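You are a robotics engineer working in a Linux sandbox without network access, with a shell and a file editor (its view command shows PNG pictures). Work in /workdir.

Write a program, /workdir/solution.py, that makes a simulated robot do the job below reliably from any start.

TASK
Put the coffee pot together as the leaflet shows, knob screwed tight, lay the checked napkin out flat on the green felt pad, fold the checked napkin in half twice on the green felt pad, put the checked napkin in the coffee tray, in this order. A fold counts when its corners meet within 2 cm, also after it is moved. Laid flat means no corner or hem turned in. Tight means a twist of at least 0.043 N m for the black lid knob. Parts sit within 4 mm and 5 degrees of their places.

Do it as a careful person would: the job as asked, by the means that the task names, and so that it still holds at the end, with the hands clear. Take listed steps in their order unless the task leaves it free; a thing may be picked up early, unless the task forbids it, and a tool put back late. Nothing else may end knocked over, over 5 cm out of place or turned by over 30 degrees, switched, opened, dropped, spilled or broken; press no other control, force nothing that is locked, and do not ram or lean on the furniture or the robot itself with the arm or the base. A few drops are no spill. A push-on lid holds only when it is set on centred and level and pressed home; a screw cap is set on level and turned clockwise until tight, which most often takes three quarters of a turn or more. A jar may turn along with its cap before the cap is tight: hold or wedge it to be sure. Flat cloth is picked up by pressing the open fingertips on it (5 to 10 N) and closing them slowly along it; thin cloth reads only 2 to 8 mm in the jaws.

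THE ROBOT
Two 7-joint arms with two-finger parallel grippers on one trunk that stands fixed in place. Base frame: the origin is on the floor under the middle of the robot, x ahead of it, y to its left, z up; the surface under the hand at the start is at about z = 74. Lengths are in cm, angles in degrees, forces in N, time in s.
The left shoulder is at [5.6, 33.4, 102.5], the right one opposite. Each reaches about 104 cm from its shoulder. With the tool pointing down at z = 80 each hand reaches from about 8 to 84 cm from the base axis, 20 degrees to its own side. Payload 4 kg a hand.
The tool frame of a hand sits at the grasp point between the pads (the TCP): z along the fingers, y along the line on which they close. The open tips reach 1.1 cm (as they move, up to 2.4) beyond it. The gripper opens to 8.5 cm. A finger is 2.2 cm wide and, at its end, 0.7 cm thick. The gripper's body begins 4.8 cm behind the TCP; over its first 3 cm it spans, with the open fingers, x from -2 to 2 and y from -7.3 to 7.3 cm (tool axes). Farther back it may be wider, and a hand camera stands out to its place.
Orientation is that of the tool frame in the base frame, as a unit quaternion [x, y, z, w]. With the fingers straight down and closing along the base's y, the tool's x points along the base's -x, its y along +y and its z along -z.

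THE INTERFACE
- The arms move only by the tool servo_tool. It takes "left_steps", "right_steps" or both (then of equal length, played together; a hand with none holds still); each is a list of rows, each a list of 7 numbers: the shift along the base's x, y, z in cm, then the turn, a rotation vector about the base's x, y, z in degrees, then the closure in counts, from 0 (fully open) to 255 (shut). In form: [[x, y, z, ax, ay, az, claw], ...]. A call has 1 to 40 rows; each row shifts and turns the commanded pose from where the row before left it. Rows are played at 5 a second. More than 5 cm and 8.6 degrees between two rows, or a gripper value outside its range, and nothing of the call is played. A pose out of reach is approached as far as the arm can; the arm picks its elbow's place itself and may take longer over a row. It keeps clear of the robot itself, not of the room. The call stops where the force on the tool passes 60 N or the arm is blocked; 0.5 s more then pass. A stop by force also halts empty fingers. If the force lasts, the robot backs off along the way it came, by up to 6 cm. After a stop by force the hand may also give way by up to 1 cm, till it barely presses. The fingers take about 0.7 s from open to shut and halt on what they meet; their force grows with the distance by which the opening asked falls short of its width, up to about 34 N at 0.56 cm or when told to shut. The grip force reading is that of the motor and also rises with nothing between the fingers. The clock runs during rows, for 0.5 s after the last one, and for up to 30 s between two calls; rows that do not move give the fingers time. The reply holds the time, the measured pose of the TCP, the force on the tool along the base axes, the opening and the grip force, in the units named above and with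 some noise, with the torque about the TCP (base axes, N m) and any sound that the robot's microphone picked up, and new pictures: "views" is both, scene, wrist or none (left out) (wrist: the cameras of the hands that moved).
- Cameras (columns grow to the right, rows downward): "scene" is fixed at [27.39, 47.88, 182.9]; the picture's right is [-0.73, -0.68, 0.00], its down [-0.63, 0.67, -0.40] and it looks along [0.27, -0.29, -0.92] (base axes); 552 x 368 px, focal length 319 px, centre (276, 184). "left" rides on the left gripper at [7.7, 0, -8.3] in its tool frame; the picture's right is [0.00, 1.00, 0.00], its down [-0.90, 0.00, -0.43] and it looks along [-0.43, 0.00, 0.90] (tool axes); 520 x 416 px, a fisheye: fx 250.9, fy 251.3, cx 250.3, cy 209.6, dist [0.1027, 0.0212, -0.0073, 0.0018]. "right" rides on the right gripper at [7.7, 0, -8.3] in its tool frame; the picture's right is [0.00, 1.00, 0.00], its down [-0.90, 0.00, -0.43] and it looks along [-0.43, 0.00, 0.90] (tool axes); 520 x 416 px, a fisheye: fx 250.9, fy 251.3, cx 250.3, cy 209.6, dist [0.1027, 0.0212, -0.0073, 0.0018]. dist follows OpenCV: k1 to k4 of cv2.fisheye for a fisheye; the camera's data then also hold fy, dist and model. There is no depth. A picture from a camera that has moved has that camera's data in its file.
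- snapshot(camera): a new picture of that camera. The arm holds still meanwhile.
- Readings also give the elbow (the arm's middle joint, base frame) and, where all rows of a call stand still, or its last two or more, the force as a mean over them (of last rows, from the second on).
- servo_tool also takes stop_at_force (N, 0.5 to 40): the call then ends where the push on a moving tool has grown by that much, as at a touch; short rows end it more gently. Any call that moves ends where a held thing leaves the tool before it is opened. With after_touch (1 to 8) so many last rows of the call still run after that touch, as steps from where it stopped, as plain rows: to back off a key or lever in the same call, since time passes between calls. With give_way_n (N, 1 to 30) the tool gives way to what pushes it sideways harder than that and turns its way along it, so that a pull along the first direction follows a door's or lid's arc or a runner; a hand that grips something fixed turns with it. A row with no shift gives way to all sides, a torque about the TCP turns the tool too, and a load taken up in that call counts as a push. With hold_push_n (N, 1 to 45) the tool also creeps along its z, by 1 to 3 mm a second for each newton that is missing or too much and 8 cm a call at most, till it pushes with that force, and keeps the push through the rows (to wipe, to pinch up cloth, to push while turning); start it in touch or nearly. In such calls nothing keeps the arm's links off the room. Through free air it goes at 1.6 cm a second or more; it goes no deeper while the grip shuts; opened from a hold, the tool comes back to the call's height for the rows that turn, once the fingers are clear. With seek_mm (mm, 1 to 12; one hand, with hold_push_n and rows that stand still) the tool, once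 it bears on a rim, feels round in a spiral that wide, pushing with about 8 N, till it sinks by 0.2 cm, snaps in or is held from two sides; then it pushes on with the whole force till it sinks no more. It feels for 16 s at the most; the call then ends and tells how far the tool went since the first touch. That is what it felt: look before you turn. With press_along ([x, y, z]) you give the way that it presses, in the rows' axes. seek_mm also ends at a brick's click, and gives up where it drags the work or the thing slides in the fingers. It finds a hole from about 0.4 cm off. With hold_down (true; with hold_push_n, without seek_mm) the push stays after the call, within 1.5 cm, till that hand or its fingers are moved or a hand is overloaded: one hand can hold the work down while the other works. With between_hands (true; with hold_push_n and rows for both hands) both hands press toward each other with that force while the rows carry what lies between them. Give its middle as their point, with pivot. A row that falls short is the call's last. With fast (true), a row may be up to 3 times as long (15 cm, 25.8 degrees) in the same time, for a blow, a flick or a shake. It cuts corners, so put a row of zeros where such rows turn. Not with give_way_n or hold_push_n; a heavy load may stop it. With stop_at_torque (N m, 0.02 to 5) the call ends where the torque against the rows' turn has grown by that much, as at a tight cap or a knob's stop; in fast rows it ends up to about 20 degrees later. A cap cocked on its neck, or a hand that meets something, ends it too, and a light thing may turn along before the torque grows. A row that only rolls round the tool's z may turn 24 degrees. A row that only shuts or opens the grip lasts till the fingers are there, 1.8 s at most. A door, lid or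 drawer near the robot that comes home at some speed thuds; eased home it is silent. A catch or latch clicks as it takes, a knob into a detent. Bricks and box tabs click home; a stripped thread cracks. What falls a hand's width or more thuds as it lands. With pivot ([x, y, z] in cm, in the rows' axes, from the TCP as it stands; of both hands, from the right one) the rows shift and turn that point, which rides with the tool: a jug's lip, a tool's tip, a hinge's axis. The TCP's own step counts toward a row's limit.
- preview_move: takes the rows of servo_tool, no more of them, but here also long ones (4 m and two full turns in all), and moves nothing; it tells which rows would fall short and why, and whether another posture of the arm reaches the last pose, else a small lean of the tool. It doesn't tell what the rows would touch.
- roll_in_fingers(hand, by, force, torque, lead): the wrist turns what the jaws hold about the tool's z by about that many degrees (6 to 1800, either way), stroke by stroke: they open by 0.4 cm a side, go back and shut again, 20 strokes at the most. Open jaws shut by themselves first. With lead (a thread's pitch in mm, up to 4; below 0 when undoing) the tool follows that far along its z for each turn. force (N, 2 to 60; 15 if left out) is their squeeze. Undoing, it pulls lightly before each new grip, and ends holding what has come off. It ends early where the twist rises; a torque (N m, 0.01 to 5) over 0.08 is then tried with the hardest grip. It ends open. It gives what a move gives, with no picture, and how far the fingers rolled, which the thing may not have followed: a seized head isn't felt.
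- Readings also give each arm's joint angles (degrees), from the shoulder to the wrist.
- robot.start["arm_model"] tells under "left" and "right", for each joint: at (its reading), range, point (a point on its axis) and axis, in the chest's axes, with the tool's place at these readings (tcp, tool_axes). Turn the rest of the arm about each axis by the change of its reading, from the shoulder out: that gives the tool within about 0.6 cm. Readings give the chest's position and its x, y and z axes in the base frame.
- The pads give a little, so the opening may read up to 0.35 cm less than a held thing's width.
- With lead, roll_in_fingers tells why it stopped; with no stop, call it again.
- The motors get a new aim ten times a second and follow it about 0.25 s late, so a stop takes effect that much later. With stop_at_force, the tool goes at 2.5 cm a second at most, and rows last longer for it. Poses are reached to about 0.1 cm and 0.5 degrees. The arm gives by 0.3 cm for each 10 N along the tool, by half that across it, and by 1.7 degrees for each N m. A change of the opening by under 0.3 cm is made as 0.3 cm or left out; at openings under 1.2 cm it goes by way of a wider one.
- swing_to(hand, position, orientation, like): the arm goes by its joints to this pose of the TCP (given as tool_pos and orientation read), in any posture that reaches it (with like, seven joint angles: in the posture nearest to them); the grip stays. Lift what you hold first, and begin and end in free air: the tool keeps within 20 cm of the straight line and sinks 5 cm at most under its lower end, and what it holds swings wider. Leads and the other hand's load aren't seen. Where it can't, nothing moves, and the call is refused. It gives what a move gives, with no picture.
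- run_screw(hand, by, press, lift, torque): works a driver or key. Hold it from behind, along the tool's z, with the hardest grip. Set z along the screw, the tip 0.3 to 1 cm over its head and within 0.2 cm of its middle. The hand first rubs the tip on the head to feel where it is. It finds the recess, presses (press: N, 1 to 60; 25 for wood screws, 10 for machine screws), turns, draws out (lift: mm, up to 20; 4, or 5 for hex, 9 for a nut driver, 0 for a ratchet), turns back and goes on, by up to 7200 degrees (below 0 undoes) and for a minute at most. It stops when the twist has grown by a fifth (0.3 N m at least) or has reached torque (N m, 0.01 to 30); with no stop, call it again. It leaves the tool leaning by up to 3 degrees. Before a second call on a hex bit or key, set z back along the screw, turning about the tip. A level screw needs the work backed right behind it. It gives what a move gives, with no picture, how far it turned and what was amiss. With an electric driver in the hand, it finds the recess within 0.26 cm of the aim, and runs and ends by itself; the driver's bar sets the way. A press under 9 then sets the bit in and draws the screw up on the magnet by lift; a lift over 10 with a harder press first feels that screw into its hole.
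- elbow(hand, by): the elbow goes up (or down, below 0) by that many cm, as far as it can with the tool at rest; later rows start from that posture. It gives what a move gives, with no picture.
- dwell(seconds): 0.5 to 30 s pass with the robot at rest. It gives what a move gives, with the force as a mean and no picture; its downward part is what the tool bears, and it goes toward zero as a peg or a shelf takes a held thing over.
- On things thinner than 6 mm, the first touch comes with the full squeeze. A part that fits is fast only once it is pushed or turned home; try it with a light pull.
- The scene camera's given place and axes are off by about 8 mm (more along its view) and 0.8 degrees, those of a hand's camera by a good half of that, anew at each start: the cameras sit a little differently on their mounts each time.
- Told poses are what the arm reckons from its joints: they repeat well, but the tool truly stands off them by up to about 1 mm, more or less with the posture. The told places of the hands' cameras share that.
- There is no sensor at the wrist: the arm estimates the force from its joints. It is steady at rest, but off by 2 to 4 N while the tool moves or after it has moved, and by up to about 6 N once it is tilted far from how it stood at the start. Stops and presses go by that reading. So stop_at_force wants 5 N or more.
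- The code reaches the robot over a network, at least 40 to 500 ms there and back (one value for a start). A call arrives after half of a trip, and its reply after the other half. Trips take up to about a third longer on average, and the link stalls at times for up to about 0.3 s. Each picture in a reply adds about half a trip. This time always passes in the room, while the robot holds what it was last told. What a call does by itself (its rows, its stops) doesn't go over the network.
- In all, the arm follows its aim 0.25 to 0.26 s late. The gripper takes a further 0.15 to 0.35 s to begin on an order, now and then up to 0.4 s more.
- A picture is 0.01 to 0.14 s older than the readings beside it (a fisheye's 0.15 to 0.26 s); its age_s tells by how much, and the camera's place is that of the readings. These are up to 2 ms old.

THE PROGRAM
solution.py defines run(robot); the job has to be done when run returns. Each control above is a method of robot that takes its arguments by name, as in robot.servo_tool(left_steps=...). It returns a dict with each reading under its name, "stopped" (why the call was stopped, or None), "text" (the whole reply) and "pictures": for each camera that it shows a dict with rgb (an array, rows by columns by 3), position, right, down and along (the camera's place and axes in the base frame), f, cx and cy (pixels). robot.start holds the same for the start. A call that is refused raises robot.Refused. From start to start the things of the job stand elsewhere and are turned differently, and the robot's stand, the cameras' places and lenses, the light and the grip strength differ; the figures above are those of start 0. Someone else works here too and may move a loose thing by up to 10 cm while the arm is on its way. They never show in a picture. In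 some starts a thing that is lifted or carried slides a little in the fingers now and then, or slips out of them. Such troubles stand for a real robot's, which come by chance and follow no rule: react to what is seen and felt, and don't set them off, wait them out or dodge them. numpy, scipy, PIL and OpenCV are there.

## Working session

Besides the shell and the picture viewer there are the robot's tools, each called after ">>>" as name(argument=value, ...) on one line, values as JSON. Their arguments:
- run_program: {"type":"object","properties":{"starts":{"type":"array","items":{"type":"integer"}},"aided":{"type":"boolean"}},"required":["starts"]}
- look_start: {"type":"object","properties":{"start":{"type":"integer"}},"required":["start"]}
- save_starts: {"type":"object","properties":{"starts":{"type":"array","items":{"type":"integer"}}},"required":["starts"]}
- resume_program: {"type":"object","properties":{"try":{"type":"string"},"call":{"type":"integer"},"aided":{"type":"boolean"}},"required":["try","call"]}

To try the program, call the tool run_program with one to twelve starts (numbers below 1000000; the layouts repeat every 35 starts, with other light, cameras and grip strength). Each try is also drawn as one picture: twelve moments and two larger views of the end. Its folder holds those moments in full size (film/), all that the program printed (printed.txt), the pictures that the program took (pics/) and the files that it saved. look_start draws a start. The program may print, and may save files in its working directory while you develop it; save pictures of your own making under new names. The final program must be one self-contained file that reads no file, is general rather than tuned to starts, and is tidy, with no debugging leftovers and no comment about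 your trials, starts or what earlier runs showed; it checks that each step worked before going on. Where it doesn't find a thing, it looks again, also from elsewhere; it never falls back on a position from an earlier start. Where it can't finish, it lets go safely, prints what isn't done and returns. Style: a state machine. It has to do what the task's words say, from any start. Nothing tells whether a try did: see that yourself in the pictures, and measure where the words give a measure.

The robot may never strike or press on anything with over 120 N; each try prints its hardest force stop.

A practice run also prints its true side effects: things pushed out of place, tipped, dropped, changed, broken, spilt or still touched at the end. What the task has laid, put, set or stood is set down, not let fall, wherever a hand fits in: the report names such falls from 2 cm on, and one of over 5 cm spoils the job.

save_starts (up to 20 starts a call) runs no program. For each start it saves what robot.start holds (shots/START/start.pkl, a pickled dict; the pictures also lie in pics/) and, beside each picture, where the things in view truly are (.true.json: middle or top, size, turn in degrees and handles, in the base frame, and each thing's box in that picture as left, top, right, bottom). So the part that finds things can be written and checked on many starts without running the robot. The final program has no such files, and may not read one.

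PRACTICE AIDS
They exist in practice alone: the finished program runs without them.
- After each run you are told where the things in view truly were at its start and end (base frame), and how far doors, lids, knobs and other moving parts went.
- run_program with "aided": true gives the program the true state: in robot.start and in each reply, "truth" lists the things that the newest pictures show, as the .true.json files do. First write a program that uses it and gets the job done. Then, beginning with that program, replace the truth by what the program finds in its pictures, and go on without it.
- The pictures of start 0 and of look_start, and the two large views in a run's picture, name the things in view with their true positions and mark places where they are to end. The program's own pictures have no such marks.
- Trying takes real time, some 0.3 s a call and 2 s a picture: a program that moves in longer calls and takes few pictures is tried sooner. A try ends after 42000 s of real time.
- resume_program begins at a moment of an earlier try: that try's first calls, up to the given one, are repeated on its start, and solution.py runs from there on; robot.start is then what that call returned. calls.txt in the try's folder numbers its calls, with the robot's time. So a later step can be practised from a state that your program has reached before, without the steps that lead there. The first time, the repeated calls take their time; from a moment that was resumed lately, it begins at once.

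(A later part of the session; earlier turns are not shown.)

View /workdir/dev/o.png

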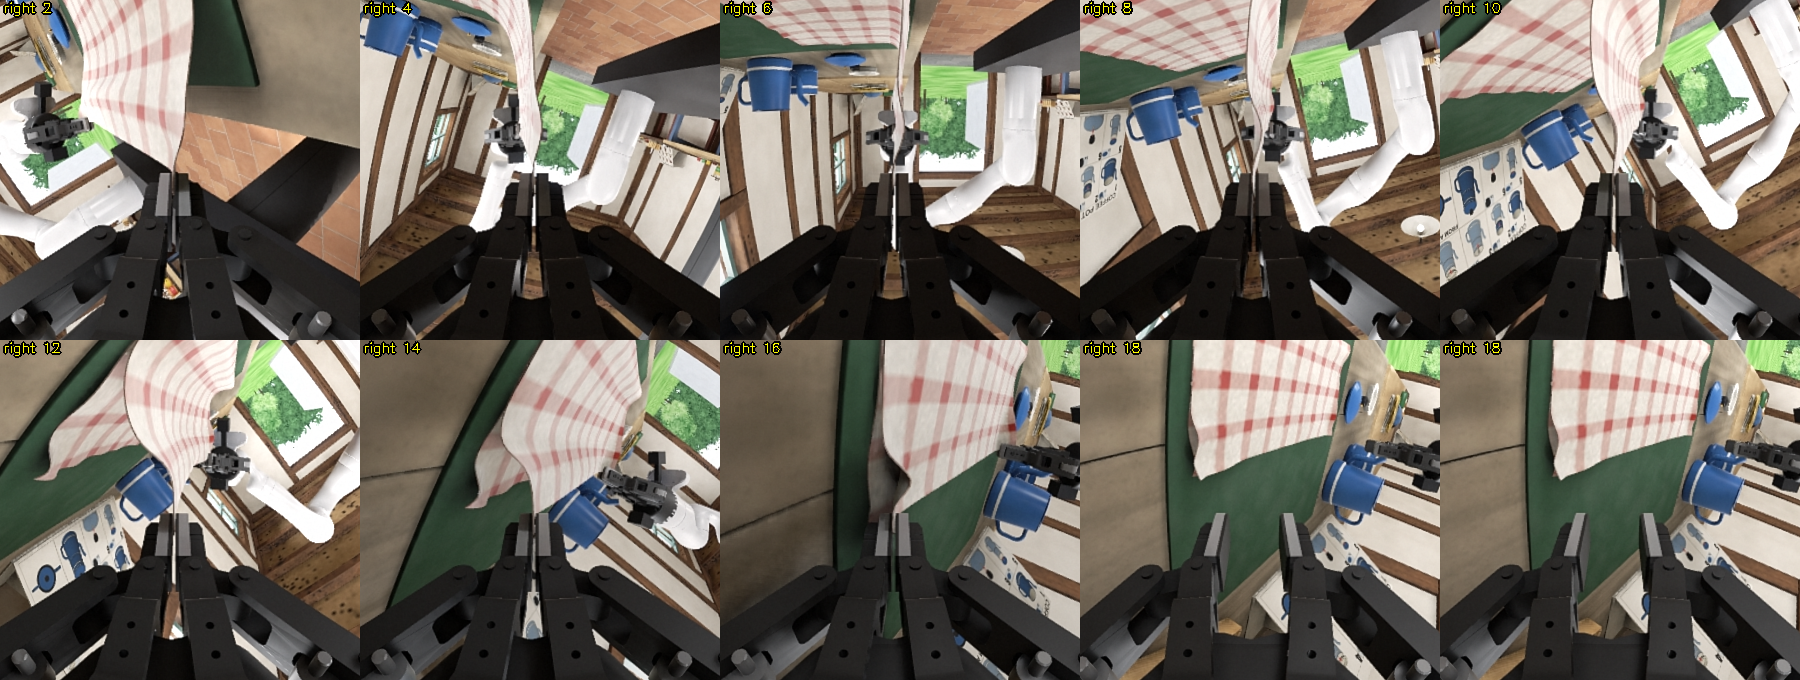

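```bash
cd /workdir; wc -l src/*.py; cat src/a_geom.py src/b_view.py src/c_arm.py
```

```text
   70 src/a_geom.py
  149 src/b_view.py
  253 src/c_arm.py
   96 src/d_table.py
  130 src/e_parts.py
  146 src/f_cloth.py
  440 src/m_job.py
  287 src/n_cloth.py
  285 src/o_fold.py
   61 src/y_run.py
   74 src/z_dev.py
 1991 total
"""Puts the coffee pot together, then spreads, folds and stows the checked napkin.

Lengths are in cm, angles in degrees, forces in N, all in the robot's base frame.
The file runs from the ground up: geometry, cameras, arms, perception, and last the
state machine that does the job.
"""
import contextlib
import itertools
from collections import Counter, namedtuple

import cv2
import numpy as np
from scipy import ndimage
from scipy.optimize import least_squares
from scipy.spatial.transform import Rotation

TABLE = 74.0
PAD_TOP = TABLE + 0.4
TABLE_EDGE = -22.0  # from the middle of the pad
UP = np.array([0.0, 0.0, 1.0])


# ---------------------------------------------------------------- geometry

def norm(v):
    return np.linalg.norm(v, axis=-1)


def unit(v):
    v = np.asarray(v, float)
    return v / (norm(v)[..., None] + 1e-12)


def heading(angle):
    """Unit vector(s) in the plane."""
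    return np.stack([np.cos(np.radians(angle)), np.sin(np.radians(angle))], -1)


def bearing(v):
    v = np.asarray(v, float)
    return np.degrees(np.arctan2(v[..., 1], v[..., 0]))


def wrap(angle, period=360.0):
    return (angle + period / 2) % period - period / 2


def at(xy, z):
    """The point(s) over xy at height z."""
    xy = np.asarray(xy, float)[..., :2]
    return np.concatenate([xy, np.broadcast_to(z, xy.shape[:-1])[..., None]], -1)


def turn(rotvec):
    return Rotation.from_rotvec(rotvec, degrees=True).as_matrix()


def rotvec_of(matrix):
    return Rotation.from_matrix(matrix).as_rotvec(degrees=True)


def attitude(yaw, lean=(0.0, 0.0)):
    """Tool axes with the camera toward yaw and the fingers swung from straight down by lean."""
    return turn([lean[1], -lean[0], 0.0]) @ turn(UP * yaw) @ np.diag([1.0, -1.0, -1.0])


def yaw_and_lean(axes):
    """Inverse of attitude."""
    lean = unit(axes[:2, 2]) * np.degrees(np.arccos(np.clip(-axes[2, 2], -1, 1)))
    return float(bearing(turn([-lean[1], lean[0], 0.0]) @ axes[:, 0])), lean


# ---------------------------------------------------------------- the hand and its camera

OPEN, SHUT = 8.53, 0.0
CAMERA_AT = np.array([7.7, 0.0, -8.3])

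Goal = namedtuple("Goal", "pos axes gap", defaults=(None, None, None))


def tip_length(gap):
    """How far the fingertips reach beyond the TCP: they swing on links of 5.7 cm."""
    return 2.4 - 5.715 + np.sqrt(5.715 ** 2 - (gap / 2 - 0.62) ** 2)


def box_points(xs, ys, zs, count=3):
    return np.array(list(itertools.product(*(np.linspace(*span, count) for span in (xs, ys, zs)))))


def gripper_solids(gap, count=3):
    """Convex pieces of the gripper as points in the tool frame: body, fingertips, fingers and links."""
    half, tip = gap / 2, tip_length(gap)
    solids = [box_points((-3.2, 3.2), (-4.0, 4.0), (-12.0, -7.0), count)]
    for side in ([1, 1, 1], [1, -1, 1]):
        knuckle = box_points((-1.5, 1.5), (half, half + 3.0), (tip - 5.8, tip - 4.2), count)
        solids += [side * box_points((-1.1, 1.1), (half, half + 0.8), (tip - 4.0, tip), count),
                   side * np.r_[box_points((-1.1, 1.1), (half, half + 1.4), (tip - 2.5, tip - 1.5), count), knuckle],
                   side * np.r_[box_points((-2.0, 2.0), (0.6, 6.8), (-9.5, -8.0), count), knuckle]]
    return solids


class View:
    """A picture from a hand's fisheye camera, with the correction of that camera's mount."""

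    def __init__(self, picture, arm):
        self.rgb = np.ascontiguousarray(picture["rgb"], np.uint8)
        self.focal = np.array([picture["f"], picture["fy"]])
        self.middle = np.array([picture["cx"], picture["cy"]]) - 0.5
        self.lens = np.r_[np.array(picture["dist"])[::-1], 1.0]
        u, _, v = np.linalg.svd(np.c_[picture["right"], picture["down"], picture["along"]])
        self.told = np.array(picture["position"], float), u @ v
        self.tool = Goal(arm.pos, arm.axes, arm.gap)
        self.remount(arm.mount)
        self.mask_hand(4 if arm.mount.any() else 20)

    def remount(self, mount):
        """mount: shift (cm) and turn (degrees) of the camera from its told place, in its own axes."""
        origin, axes = self.told
        self.origin, self.axes = origin + axes @ mount[:3], axes @ turn(mount[3:])

    def mask_hand(self, margin):
        """Marks the pixels that show the room and not the camera's own gripper."""
        self.free = np.zeros(self.rgb.shape[:2], np.uint8)
        cv2.circle(self.free, tuple(map(int, self.middle)), int(1.17 * self.focal[0]), 1, -1)
        for solid in gripper_solids(self.tool.gap, 4):
            hull = cv2.convexHull(self.project(self.tool.pos + solid @ self.tool.axes.T).astype(np.int32))
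            cv2.fillConvexPoly(self.free, hull, 0)
            cv2.polylines(self.free, [hull], True, 0, 2 * margin)

    def project(self, points):
        local = (np.asarray(points, float) - self.origin) @ self.axes
        off_axis = norm(local[..., :2]) + 1e-9
        angle = np.minimum(np.arctan2(off_axis, local[..., 2]), 1.5)
        radius = angle * np.polyval(self.lens, angle ** 2)
        return local[..., :2] * (radius / off_axis)[..., None] * self.focal + self.middle

    def rays(self, pixels):
        flat = (np.asarray(pixels, float) - self.middle) / self.focal
        angles = np.linspace(0, 1.5, 1500)
        angle = np.interp(norm(flat), angles * np.polyval(self.lens, angles ** 2), angles)
        return np.concatenate([unit(flat) * np.sin(angle)[..., None], np.cos(angle)[..., None]], -1) @ self.axes.T

    def on_plane(self, pixels, z):
        rays = self.rays(pixels)
        return self.origin + rays * ((z - self.origin[2]) / rays[..., 2])[..., None]

    def colours(self, points):
        """The colours at a two-dimensional array of points, and which of them are in sight."""
        pixels = self.project(points).astype(np.float32)
        rgb = cv2.remap(self.rgb.astype(np.float32), pixels, None, cv2.INTER_LINEAR, borderMode=cv2.BORDER_REPLICATE)
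        return rgb, cv2.remap(self.free, pixels, None, cv2.INTER_NEAREST) > 0


class Chart:
    """A square raster over the table: rows run along x, columns along y."""

    def __init__(self, centre, half, cell):
        self.cell = cell
        self.corner = np.asarray(centre, float)[:2] - half
        self.xy = self.place(np.moveaxis(np.indices((int(2 * half / cell) + 1,) * 2), 0, -1))

    def place(self, index):
        return self.corner + np.asarray(index) * self.cell

    def read(self, layer, xy):
        """A layer's values at the given places; zero beyond the chart."""
        index = (np.asarray(xy)[..., :2] - self.corner) / self.cell
        values = ndimage.map_coordinates(np.asarray(layer, np.float32), index.reshape(-1, 2).T, order=1)
        return values.reshape(index.shape[:-1])

    def blur(self, layer, sigma):
        return cv2.GaussianBlur(np.asarray(layer, np.float32), (0, 0), sigma / self.cell)

    def depth(self, mask):
        """How far inside the mask each cell lies."""
        return self.cell * cv2.distanceTransform(mask.astype(np.uint8), cv2.DIST_L2, 5)

    def peak(self, layer):
        index = np.unravel_index(np.argmax(layer), layer.shape)
        return self.place(index), float(layer[index])


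def lightness(rgb):
    return np.log(rgb.mean(-1) + 15)


def blueness(rgb):
    return (rgb[..., 2] - rgb[..., 0]) / (rgb[..., 2] + rgb[..., 0] + 30)


def greenness(rgb):
    return (rgb[..., 1] - np.maximum(rgb[..., 0], rgb[..., 2] * 0.9)) / (rgb[..., 1] + 20)


def redness(rgb):
    return (rgb[..., 0] + rgb[..., 2] - 2 * rgb[..., 1]) / (rgb.sum(-1) + 45)


def yellowness(rgb):
    return (rgb[..., 1] - rgb[..., 2]) / (rgb[..., 1] + rgb[..., 2] + 30)


def largest(mask):
    labels, count = ndimage.label(mask)
    return labels == 1 + np.argmax(np.bincount(labels.ravel(), minlength=2)[1:]) if count else mask


def falling_edges(view, points, outward, reach, feature, least):
    """Pixels where the feature drops most along short lines through the points, and which lines have one."""
    offsets = np.linspace(-reach, reach, 41)
    rgb, seen = view.colours(points[:, None] + offsets[:, None] * outward[:, None])
    pixel = norm(points.mean(0) - view.origin) / view.focal[0]
    sigma = max(0.8 * pixel / (offsets[1] - offsets[0]), 0.7)
    drop = -2.5 * sigma * ndimage.gaussian_filter1d(feature(rgb), sigma, axis=1, order=1, mode="nearest")
    best = np.argmax(drop[:, 1:-1], 1) + 1
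    before, top, after = (drop[np.arange(len(best)), best + k] for k in (-1, 0, 1))
    fine = best + np.clip(0.5 * (after - before) / np.maximum(2 * top - before - after, 1e-9), -1, 1)
    found = seen.all(1) & (top > least) & (top >= before) & (top >= after)
    return view.project(points + np.interp(fine, range(41), offsets)[:, None] * outward), found


# ---------------------------------------------------------------- arms

WRIST_AND_CAMERA = np.concatenate([box_points((5.0, 10.3), (-2.5, 2.5), (-13.0, -7.0)),
                                   box_points((4.0, 8.0), (-4.5, 4.5), (-22.0, -15.0))]
                                  + [at(4.6 * heading(np.arange(0, 360, 45)), z) for z in range(-35, -10, 4)])


class Trouble(Exception):
    """A step did not go as planned."""


class Spoilt(Exception):
    """The napkin is in disorder, and has to be laid out anew."""


def counts(gap):
    return float(np.clip(255 * (1 - gap / OPEN), 0, 255))


class Arm:
    """One arm's latest readings, and what it can reach."""

    def __init__(self, name, start):
        self.name = name
        self.side = 1 if name == "left" else -1
        model = start["arm_model"][name]
        joints = np.array(model["point"], float)
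        self.shoulder = np.array(start["chest position"]) + at(joints[0], joints[1][2])
        self.upper, self.fore = norm(joints[3] - joints[1]), norm(joints[5] - joints[3])
        self.hand = norm(np.array(model["tcp"]) - joints[5])
        self.mount = np.zeros(6)
        self.read(start)
        self.asked_gap = self.gap if start[name + "_grip_force"] < 5 else SHUT

    def read(self, reply):
        self.pos = np.array(reply[self.name + "_tool_pos"], float)
        self.axes = Rotation.from_quat(reply[self.name + "_orientation"]).as_matrix()
        self.force = np.array(reply[self.name + "_contact_force"], float)
        self.torque = np.array(reply[self.name + "_torque"], float)
        self.gap = reply[self.name + "_finger_gap"]
        self.joints = np.array(reply[self.name + "_joint angles"], float)

    @property
    def goal(self):
        return Goal(self.pos, self.axes, self.asked_gap)

    @property
    def fingertips(self):
        return self.pos + tip_length(self.gap) * self.axes[:, 2]

    def outward(self, point):
        return unit(np.asarray(point)[:2] - self.shoulder[:2])

    def unwound(self, yaw, pos, lean=(0.0, 0.0)):
        """The same yaw, within the half turn that the wrist has on either side."""
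        axes = attitude(0.0, lean)
        elbow, wrist = self.forearm(Goal(at(pos, pos[2] if len(pos) > 2 else TABLE), axes))
        middle = -bearing((wrist - elbow) @ axes)
        return middle + wrap(yaw - middle)

    def forearm(self, goal):
        """Where elbow and wrist are at the goal, with the elbow up."""
        wrist = goal.pos - self.hand * goal.axes[:, 2]
        span = wrist - self.shoulder
        along = (norm(span) ** 2 + self.upper ** 2 - self.fore ** 2) / (2 * norm(span))
        lift = np.cross(unit(span), unit(np.cross(UP, span)))
        return self.shoulder + along * unit(span) + np.sqrt(max(self.upper ** 2 - along ** 2, 0)) * lift, wrist

    def posture(self, goal):
        """The joint angles at the goal, with the elbow up."""
        elbow, wrist = self.forearm(goal)
        upper, fore, tool = unit(elbow - self.shoulder), unit(wrist - elbow), goal.axes[:, 2]
        out = at(self.outward(wrist), 0)
        left = np.cross(UP, out)
        pitches = [bearing([link[2], link @ out]) % 360 for link in (upper, fore)]
        twists = -self.side * np.array([bearing(out), -bearing([tool @ np.cross(left, fore), tool @ left]), bearing(fore @ goal.axes)])
        return [twists[0], wrap(pitches[0]), 0, wrap(pitches[1] - pitches[0]), twists[1], np.degrees(np.arccos(tool @ fore)), twists[2]]

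    def slack(self, goal):
        """Margin to the arm's nearest limit; 3 degrees count as 1 cm."""
        elbow, wrist = self.forearm(goal)
        span = wrist - self.shoulder
        forearm = unit(wrist - elbow) @ goal.axes
        bend, roll = np.degrees(np.arccos(np.clip(forearm[2], -1, 1))), abs(bearing(forearm))
        return min(self.upper + self.fore - 0.5 - norm(span), norm(span) - 25, norm(span[:2]) - 18,
                   (113 - bend) / 3, (bend - 12) / 3, (165 - roll) / 3)

    def outline(self, goal, load=None):
        """Points on forearm and hand at the goal, and on the load, which is given in the tool frame."""
        local = np.concatenate(gripper_solids(goal.gap) + [WRIST_AND_CAMERA] + ([] if load is None else [load]))
        forearm = np.linspace(*self.forearm(goal), 7)[:, None] + 4.5 * np.r_[np.eye(3), -np.eye(3)]
        return np.r_[goal.pos + local @ goal.axes.T, forearm.reshape(-1, 3)]

    def within_reach(self, goal):
        """The goal, drawn in toward the shoulder if the arm is too short for it."""
        span = goal.pos - self.hand * goal.axes[:, 2] - self.shoulder
        level = np.sqrt(max((self.upper + self.fore - 1.0) ** 2 - span[2] ** 2, 0))
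        return goal._replace(pos=goal.pos - at(unit(span[:2]), 0) * max(norm(span[:2]) - level, 0))


def goals_between(arm, start, goal, count):
    """Even steps from one full goal to another, turning the way that the wrist allows."""
    ends = []
    for end in (start, goal):
        yaw, lean = yaw_and_lean(end.axes)
        ends.append(np.r_[end.pos, arm.unwound(yaw, end.pos, lean), lean, end.gap])
    return [Goal(step[:3], attitude(step[3], step[4:6]), step[6]) for step in np.linspace(*ends, count + 1)]


def rows_between(arm, start, goal, count):
    return [[*map(float, then.pos - now.pos), *map(float, rotvec_of(then.axes @ now.axes.T)), counts(then.gap)]
            for now, then in itertools.pairwise(goals_between(arm, start, goal, count))]


def room_between(goals):
    """The room between the two arms at {arm: goal}, beyond what the robot keeps between its links."""
    if len(goals) < 2:
        return np.inf
    hands = [arm.outline(goal)[::2] for arm, goal in goals.items()]
    links = [np.concatenate([np.linspace(*ends, 12) for ends in itertools.pairwise(
        [arm.shoulder, *arm.forearm(goal), goal.pos - 14 * goal.axes[:, 2]])]) for arm, goal in goals.items()]
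    return min(norm(hands[0][:, None] - hands[1]).min() - 2.3, norm(links[0][:, None] - links[1]).min() - 15)


class Room:
    """Where things were last seen. The hands must keep clear of posts (upright cylinders), the leaflet and the tray's walls."""

    def __init__(self):
        self.pad = self.tray = self.napkin = None
        self.posts = {}

    def ground(self, xy):
        return PAD_TOP if self.pad.beyond(xy) < 0 else TRAY_FLOOR if self.tray.beyond(xy) < 0 else TABLE

    def clearance(self, points, ignore=()):
        least = 10.0
        for name, posts in self.posts.items():
            for xy, radius, top in () if name in ignore else posts:
                aside, above = norm(points[:, :2] - xy[:2]) - radius, points[:, 2] - top
                least = min(least, np.maximum(aside, above).min())
        if self.pad is not None:
            x, y, z = (points - at(self.pad.centre, TABLE)).T
            least = min(least, np.max([25 + 0.35 * z - x, np.abs(y - 18) - 30, z - 27], 0).min())
        if self.tray is not None and "tray" not in ignore:
            least = min(least, np.maximum(np.abs(self.tray.beyond(points) + 0.3) - 0.3, points[:, 2] - TRAY_RIM).min())
        return least


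class Rig:
    """The robot's controls, in terms of goals in the base frame."""

    def __init__(self, robot):
        self.robot = robot
        self.room = Room()
        self.left, self.right = self.arms = Arm("left", robot.start), Arm("right", robot.start)

    def other(self, arm):
        return self.right if arm is self.left else self.left

    def call(self, control, **arguments):
        reply = getattr(self.robot, control)(**arguments)
        for arm in self.arms:
            arm.read(reply)
        return reply

    def play(self, rows, **options):
        """Plays {arm: rows}; returns why the robot stopped early, or None."""
        for first in range(0, len(next(iter(rows.values()))), 40):
            batch = {arm: own[first:first + 40] for arm, own in rows.items()}
            reply = self.call("servo_tool", **{arm.name + "_steps": own for arm, own in batch.items()}, **options)
            for arm, own in batch.items():
                arm.asked_gap = OPEN * (1 - own[-1][6] / 255)
            if reply["stopped"]:
                return reply["stopped"]
        return None

    def move(self, paths, step=4.5, rest=0, **options):
        """Leads each arm of {arm: goals} through its goals, in step; what a goal leaves out stays."""
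        now = {arm: arm.goal for arm in paths}
        rows = {arm: [] for arm in paths}
        for goals in zip(*paths.values()):
            then = {arm: Goal(*(old if new is None else new for old, new in zip(now[arm], goal)))
                    for arm, goal in zip(paths, goals)}
            trial = np.concatenate([rows_between(arm, now[arm], then[arm], 4) for arm in paths])
            count = int(4 * max(norm(trial[:, :3]).max() / step, norm(trial[:, 3:6]).max() / min(3 * step, 8))) + 1
            for arm in paths:
                rows[arm] += rows_between(arm, now[arm], then[arm], count)
            now = then
        for arm in paths:
            rows[arm] += [[0.0] * 6 + [counts(now[arm].gap)]] * rest
        stopped = self.play(rows, **options)
        if not stopped and any(norm(arm.pos - now[arm].pos) > 1.0 for arm in paths):
            return "the move fell short"
        return stopped

    def go(self, paths, **options):
        """A move that has to arrive."""
        stopped = self.move(paths, **options)
        if stopped:
            raise Trouble(stopped)

    def settle(self, arm, goal, step=1.0):
        """Ends exactly at the goal: after a push, the first move is off by what the arm gave."""
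        for _ in range(3):
            self.move({arm: [goal]}, step=step, rest=1)
            if norm(arm.pos - goal.pos) < 0.12:
                break

    def route(self, arm, goal, load=None, ignore=()):
        """Goals that lead up, across and down to the goal, as low as what stands between allows."""
        def margin(here):
            return min(self.room.clearance(arm.outline(here, load), ignore), arm.slack(here) + 2, 2.0)

        def worst(start, end):
            return min(map(margin, goals_between(arm, start, end, 5 + int(norm(end.pos - start.pos) / 3))))

        start = arm.goal
        if margin(goal) > 0.3 and arm.slack(goal) > -0.6:
            for height in min(start.pos[2], goal.pos[2]) + np.arange(0, 40, 3.0):
                first, second = (arm.within_reach(end._replace(pos=at(end.pos, max(end.pos[2], height))))
                                 for end in (start, goal))
                if (worst(first, second) > max(min(margin(start), margin(goal)) - 0.3, 0.3)
                        and worst(start, first) > min(margin(start) - 0.3, 0.5) and worst(second, goal) > 0.3):
                    return [first, second, goal]
        raise Trouble("no clear way for the %s hand" % arm.name)

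    def travel(self, arm, goal, load=None, ignore=(), step=4.5):
        self.go({arm: self.route(arm, goal, load, ignore)}, step=step, rest=2)

    def look(self, arm, goal):
        self.travel(arm, arm.within_reach(goal))
        return self.picture(arm)

    def grip(self, arm, gap):
        return self.play({arm: [[0.0] * 6 + [counts(gap)]]})

    def swing(self, arm, goal):
        """Goes by the joints to the goal, with the elbow up."""
        self.call("swing_to", hand=arm.name, position=[float(c) for c in goal.pos],
                  orientation=[float(c) for c in Rotation.from_matrix(goal.axes).as_quat()],
                  like=[float(angle) for angle in arm.posture(goal)])

    def picture(self, arm):
        return View(self.robot.snapshot(camera=arm.name)["pictures"][arm.name], arm)


def viewpoint(target, distance, yaw=0.0, lean=None):
    """A goal that shows the target in the middle of the part of the picture that the fingers leave free."""
    axes = attitude(yaw, 14 * heading(yaw) if lean is None else lean)
    sight = np.array([-np.sin(np.radians(14)), 0.0, np.cos(np.radians(14))])
    return Goal(target - axes @ (CAMERA_AT + distance * sight), axes, OPEN)
```

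```bash
cd /workdir; cat src/o_fold.py src/y_run.py
```

```text
NEAR, FAR = [3, 0], [2, 1]  # the left and right corners of a Quadrangle's ends
JAWS_OUT = 1.2  # from the table's edge to the middle of the jaws
CREEP = (0.2, 0.6)  # by which the upper layers of each fold push on as they settle


def side_goal(arm, tips, lean, flip, gap=SHUT, toe=0.0):
    """The goal with the fingertips there, pointing inward from the arm's own side.

    flip rolls the jaws away from the robot, and toe turns the fingers away from it.
    """
    axes = turn(UP * arm.side * toe) @ attitude(arm.side * flip, (0, -arm.side * lean))
    return Goal(tips - tip_length(gap) * axes[:, 2], axes, gap)


def carried(points, marks, moved):
    """Where two points go when the two marks that they belong to are moved."""
    return Rectangle(moved, bearing(moved[0] - moved[1]) - bearing(marks[0] - marks[1]), None).place(points - marks)


class EdgeWork(ClothWork):
    """Slides the napkin's near end just over the table's edge, where the jaws can take its corners by their faces.

    The napkin has been folded so many times. Its end overhangs by so much, and the fingertips reach in by bite.
    """

    patience = 16
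    folds, bite = 0, 2.3

    def __init__(self, rig):
        super().__init__(rig)
        self.hands = rig.arms
        self.cloth = self.shape = self.ends = None
        self.turned = self.folds == 0

    @property
    def length(self):
        return SIDE / 2 if self.folds == 2 else SIDE

    @property
    def overhang(self):
        """More layers need more of it, and droop less. After a miss it is varied."""
        return (1.1, 1.7, 2.2)[self.folds] + (0, 0.35, -0.35)[self.visits["recover"] % 3]

    @property
    def piece(self):
        """The Rectangle that stands on the near corners."""
        left, right = self.ends
        yaw = float(wrap(bearing(left - right) - 90))
        return Rectangle((left + right + self.length * heading(yaw)) / 2, yaw, np.array([self.length, norm(left - right)]))

    def measure(self):
        self.cloth = self.look_at_cloth()
        self.shape = self.cloth.quadrangle()
        self.ends = self.shape.corners[NEAR]

    def check_size(self, folds, lengthwise):
        report("FOLD%d" % folds, self.shape)
        wanted = SIDE / np.array([(1, 1), (1, 2) if lengthwise else (2, 1), (2, 2)][folds])
        if np.abs(self.shape.hems - np.tile(wanted * 1.015, 2)).max() > 1.5 or self.shape.waviness > 2:
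            raise Spoilt("the napkin does not lie as it should after %d folds" % folds)

    def follow(self, views, end, expected, reach):
        """Where the two corners of one end have got to since the piece was measured, by the pattern near them."""
        corners = self.shape.corners[end]
        marks = Rectangle(corners, self.shape.yaw, None).place(np.array([(8, 4), (-4, 4), (-4, -4), (8, -4)])[end])
        moved = [find_again(self.cloth.view, view, at(mark, PAD_TOP + 0.12 * 2 ** self.folds), guess, reach)[0]
                 for view, mark, guess in zip(views, marks, carried(marks, corners, expected))]
        return carried(corners, marks, np.array(moved))

    def slide(self, *poses):
        """Moves the piece through the poses: folded by the spread fingers of one hand, whole by two hands at its leading end."""
        if self.folds:
            self.shove(poses, {self.rig.right: [0.5, 0]}, 8.4, -90 * (self.folds == 1))
        else:
            lead = 8 if poses[-1][0] > poses[0][0] + 1 else -8
            self.shove(poses, {arm: [lead, 10 * arm.side] for arm in self.rig.arms})
        self.room.napkin = np.array(poses[-1][:2])

    def at_edge(self, *stations):
        """Paths that take the lower fingertips through the stations.

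        A station is: out from the table's edge, in from the cloth's side, height, gap and toe.
        """
        def goal(arm, side, out, inside, height, gap, toe):
            lower = side_goal(arm, at(self.pad.place([TABLE_EDGE - out, side - arm.side * inside]), TABLE + height), 55, 0, gap, toe)
            return lower._replace(pos=lower.pos + arm.side * gap / 2 * lower.axes[:, 1])

        sides = dict(zip(self.rig.arms, (self.ends - self.pad.centre) @ self.pad.axes[1]))
        return {arm: [goal(arm, sides[arm], *station) for station in stations] for arm in self.hands}

    # The states.

    def begin(self):
        return self.assess

    def assess(self):
        self.measure()
        if self.turned and self.pad.beyond(self.ends).max() > 0:
            return self.draw_back
        self.check_size(self.folds, self.turned)
        return self.slide_to_edge if self.turned else self.quarter_turn

    def draw_back(self):
        self.slide(*([*self.shape.centre + ahead * self.pad.axes[0], self.shape.yaw] for ahead in (0, 7)))
        return self.assess

    def quarter_turn(self):
        """Turns the piece clockwise, which brings its loose corners to the near right."""
        middle = self.pad.place([-0.5, -0.5])
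        self.slide([*self.shape.centre, self.shape.yaw + 90], [*middle, 80], [*middle, -2])
        self.turned = True
        return self.assess

    def slide_to_edge(self):
        centre = self.pad.place([TABLE_EDGE - self.overhang + self.length / 2, (-2.6, -7, -5)[self.folds]])
        ready = Rectangle(centre, self.pad.yaw, self.piece.size)
        for _ in range(3):
            self.slide(*([*piece.centre, piece.yaw] for piece in (self.piece, ready)))
            views = [self.view_napkin()] * 2
            far = self.follow(views, FAR, ready.corners[FAR], 5)
            self.ends = self.follow(views, NEAR, carried(self.shape.corners[NEAR], self.shape.corners[FAR], far), 1.7)
            note("astray", self.ends - ready.corners[NEAR], self.ends, NAP())
            if (np.abs(self.ends - ready.corners[NEAR]) < [0.6 if self.folds else 0.3, 1.5]).all():
                return self.grip_end
        return self.assess

    def grip_end(self):
        """The lower fingers come up the table's face under the drooping corners, and stroke them outward."""
        rig, droop = self.rig, self.overhang + 0.5
        for arm, (goal,) in self.at_edge((-2, -8, 21, 7.5, 4)).items():
            rig.swing(arm, goal)
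        rig.go(self.at_edge((0, -1.8, 3, 7.5, 4)))
        rig.go(self.at_edge((1.9, -1.8, 1, 7.5, 8), (1.7, -1.8, -droop, 7.5, 10), (JAWS_OUT, 3.6, -2.5 - droop, 7.5, 10)), step=1.2, rest=1)
        both(rig, "in", self.hands)
        rig.go(self.at_edge((JAWS_OUT, self.bite + 0.4, -1.6, 6, 6), (JAWS_OUT, self.bite, 0, 2.2, 2)), step=0.3, rest=2)
        both(rig, "up", self.hands)
        for arm, path in reversed(self.at_edge((JAWS_OUT, self.bite, 0, SHUT, 2)).items()):
            rig.go({arm: path}, step=0.6, rest=4)
        both(rig, "shut", self.hands)
        self.check_hold(self.hands)
        return self.carry


class Folding(EdgeWork):
    """Halves the napkin by turning its near end over onto its far end."""

    def __init__(self, rig, folds):
        self.folds = folds
        super().__init__(rig)

    def over_piece(self, far, *stations, inside=EdgeWork.bite, gap=SHUT):
        """Paths that take the near corners through the stations (back from the far corners, height, flip, most lean).

        Where the two ends differ in width, the loose corners of a folded piece, on the right, are the ones to meet.
        """
        left, right = far
        half = self.piece.size[1] / 2
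        end = Rectangle(right + half * unit(left - right) if self.folds else (left + right) / 2, bearing(left - right) - 90, None)
        spare = dict(zip(self.hands, TABLE_EDGE - JAWS_OUT - (self.ends - self.pad.centre) @ self.pad.axes[0] + CREEP[self.folds]))

        def goal(arm, back, height, flip, most):
            tips = at(end.place([-back - spare[arm], arm.side * (half - inside) - 0.3]), PAD_TOP + height)
            options = []
            for lean, short in sorted(itertools.product(range(most, -15, -5), range(0, 60, 10)), key=lambda way: way[1] - way[0]):
                wide = side_goal(arm, tips + [0, arm.side * (inside + 0.5), 0], lean, flip - short)
                options.append((min(self.ease(arm, wide), 90 - arm.posture(wide)[6]), lean, flip - short))
                if options[-1][0] > 0.2:
                    break
            return side_goal(arm, tips, *max(options)[1:], gap)

        return {arm: [goal(arm, *station) for station in stations] for arm in self.hands}

    # The states.

    def carry(self):
        """Lifting draws the far end nearer; from the top of the arc the cameras see where it has come to rest."""
        rig, trail = self.rig, (22.3, 20.9)[self.folds]
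        far = self.ends + (self.overhang - 1 + trail) * self.pad.axes[0]
        self.bear(self.over_piece(far, (trail + 0.5, 5, 20, 60), (trail, 17, 70, 75), (17, 15, 95, 75), (13, 13.3, 125, 65), (8.8, 11.2, 150, 60)),
                  step=1.5, rest=2)
        far = self.follow([rig.picture(arm) for arm in rig.arms], FAR, far, 1.9)
        note("TRIAL top", np.array(far), NAP())
        self.room.napkin = np.mean(far, 0) - SIDE / 4 * self.pad.axes[0]
        self.bear(self.over_piece(far, (4.9, 7.9, 162, 55), (1.9, 4.2, 175, 50), (0, 1.0, 179, 50)), step=1.0, rest=1)
        both(rig, "down", self.hands)
        self.release(self.hands)
        both(rig, "out", self.hands)
        rig.move(self.over_piece(far, (12, 22, 100, 45), inside=-4, gap=2.8))
        for arm in rig.arms:
            rig.swing(arm, self.rest_goal(arm))
        return self.check

    def check(self):
        self.measure()
        self.check_size(self.folds + 1, False)


class Stowing(EdgeWork):
    """Holds the napkin's four corners together and tows it by them: over the table, over the rim and into the tray."""

    folds, bite = 2, 2.8

    def __init__(self, rig):
        super().__init__(rig)
        self.arm = rig.right
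        self.hands = [self.arm]
        self.onward = None

    def towing_goal(self, tips, way, most):
        """The goal for towing that way. The jaws lean ahead as far as they can, lest the held corners hang back over the rest."""
        yaw = min(way + 140, bearing(self.arm.outward(tips)) + 160)
        options = []
        for ahead, aside in sorted(itertools.product(range(most, -30, -5), range(0, 45, 5)), key=lambda lean: abs(lean[1] - 20) / 4 - lean[0]):
            goal = fingertips_at(tips, attitude(yaw, ahead * heading(yaw + 90) - aside * heading(yaw)), SHUT)
            options.append((self.ease(self.arm, goal), goal))
            if options[-1][0] > 0.3:
                break
        return max(options, key=lambda option: option[0])[1]

    def tow_path(self):
        """Goals that swing the napkin round, draw it along a curve into the tray, and lower its corners there.

        The napkin cuts the bend, so the curve ends a little wide of the tray's middle.
        """
        tray, start, onward = self.room.tray, self.piece.centre, self.onward
        end = tray.centre + np.interp(onward, [15, 60], [0.3, 2.0]) * heading(-45)
        controls = np.array([start, start + 10 * heading(-50), end - 22 * heading(onward), end])
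        shares = np.linspace(0, 1, 200)[:, None]
        curve = np.array([1, 3, 3, 1]) * shares ** np.arange(4) * (1 - shares) ** np.arange(3, -1, -1) @ controls
        middles, ways = np.r_[[start] * 3, curve[19::15]], np.r_[-110, -85, -60, bearing(np.diff(curve, axis=0))[18::15]]
        path = []
        for count, (middle, way) in enumerate(zip(middles, ways)):
            tips = middle + np.interp(count, [10, 15], [9, 5.5]) * heading(way)
            height = np.interp(tray.beyond(tips), [4, 14], [np.interp(count, [12, 15], [8.5, 5.5]), 2.5])
            path.append(self.towing_goal(at(tips, TABLE + height), way, max(50 - 5 * count, 20)))
        return path + [self.towing_goal(at(tips + 1.5 * heading(onward), TRAY_FLOOR + 1), onward, 20)]

    # The states.

    def begin(self):
        return self.assess if self.sight_tray(self.room.tray.centre + self.search_shift("begin")) else self.begin

    def carry(self):
        """Brings the left hand's camera to where it keeps the tray in sight."""
        self.rig.travel(self.rig.left, Goal(at(self.pad.place([-4, 12]), TABLE + 47), attitude(45, (25, -25)), OPEN))
        self.onward = wrap(self.room.tray.yaw, 90) + 40
        self.turned = False
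        self.bear({self.arm: self.tow_path()[:9]}, step=1.5, rest=1)
        return self.tow

    def tow(self):
        """Goes on by a few stations toward where the tray is now; over the last few the arm hides it."""
        arm, before = self.arm, self.room.tray
        tray = find_tray(self.rig.picture(self.rig.left), before.centre, self.pad, 12)
        if tray and norm(tray.centre - before.centre) > 1.5:
            self.room.tray = tray
            self.onward += wrap(tray.yaw - before.yaw, 90)
        *path, last, _ = self.tow_path()
        ahead = [goal for goal in path if norm(goal.pos - last.pos) < norm(arm.pos - last.pos) - 2] + [last]
        arriving = len(ahead) < 6
        self.bear({arm: [Goal(at(arm.pos, max(arm.pos[2], ahead[0].pos[2])))] + ahead[:5 if arriving else 3]}, step=1.5, rest=2)
        self.check_hold([arm])
        return self.lay_down if arriving else self.tow

    def lay_down(self):
        arm, onward = self.arm, self.onward
        watch(self.rig, "towed")
        self.bear({arm: self.tow_path()[-1:]}, step=0.8)
        watch(self.rig, "low")
        outward = unit(heading(onward) + heading(yaw_and_lean(arm.axes)[0] - 90))
        sweep = [(0, 0.3)] * 4 + [(2.5, 0.3), (4, 3), (3, 9)]
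        self.bear({arm: [arm.within_reach(Goal(arm.pos + at(ahead * outward, up), arm.axes, 2.0)) for ahead, up in sweep]}, step=0.8)
        return self.check

    def check(self):
        view = self.view_tray(self.room.tray.centre)
        self.room.tray = tray = find_tray(view, self.room.tray.centre, self.pad, 12, 0.9) or self.room.tray
        cloth = Cloth(view, tray.centre, self.room)
        likeness = max(find_again(self.cloth.view, view, at(self.shape.centre, TRAY_FLOOR + 0.5), cloth.centre, 2.5, turned, 6)[1]
                       for turned in range(120, 240, 2))
        c = NAP(); note("TRAY", likeness, norm(c[:, None] - c).max(), c, cloth.area, tray.beyond(cloth.outline).max(), (cloth.centre - tray.centre) @ tray.axes.T, Rectangle.around(cloth.outline))
        if tray.beyond(cloth.centre) > -6.5 or cloth.area > 1.25 * (SIDE / 2) ** 2 or likeness < 0.7:
            raise Spoilt("the napkin does not lie folded in the tray")


# ---------------------------------------------------------------- the job

class Job(Machine):
    """The steps of the task in their order, each done by a machine of its own."""

    patience = 4
    DUTIES = ("putting the coffee pot together", "laying the napkin out flat", "folding the napkin twice",
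              "putting the napkin in the tray")

    def __init__(self, rig):
        super().__init__(rig)
        self.done = 0

    def step(self, machine, following, done):
        """Runs a step's machine. A napkin that has come into disorder is laid out anew."""
        try:
            if not machine.run():
                return self.withdraw
        except Spoilt as spoilt:
            print(spoilt)
            self.done = 1
            return self.spread
        self.done = done
        return following

    # The states.

    def begin(self):
        return self.step(Bearings(self.rig), self.assemble, 0)

    def assemble(self):
        return self.step(Assembly(self.rig), self.spread, 1)

    def spread(self):
        return self.step(Spreading(self.rig), self.fold, 2)

    def fold(self):
        return self.step(Folding(self.rig, 0), self.fold_again, 2)

    def fold_again(self):
        return self.step(Folding(self.rig, 1), self.stow, 3)

    def stow(self):
        return self.step(Stowing(self.rig), self.withdraw, 4)

    def withdraw(self):
        for arm in self.rig.arms:
            self.park(arm)

    def recover(self):
        self.abandon()
        return self.withdraw


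def run(robot):
    job = Job(Rig(robot))
    job.run()
    if job.done < len(job.DUTIES):
        print("Not done: %s." % "; ".join(job.DUTIES[job.done:]))
```

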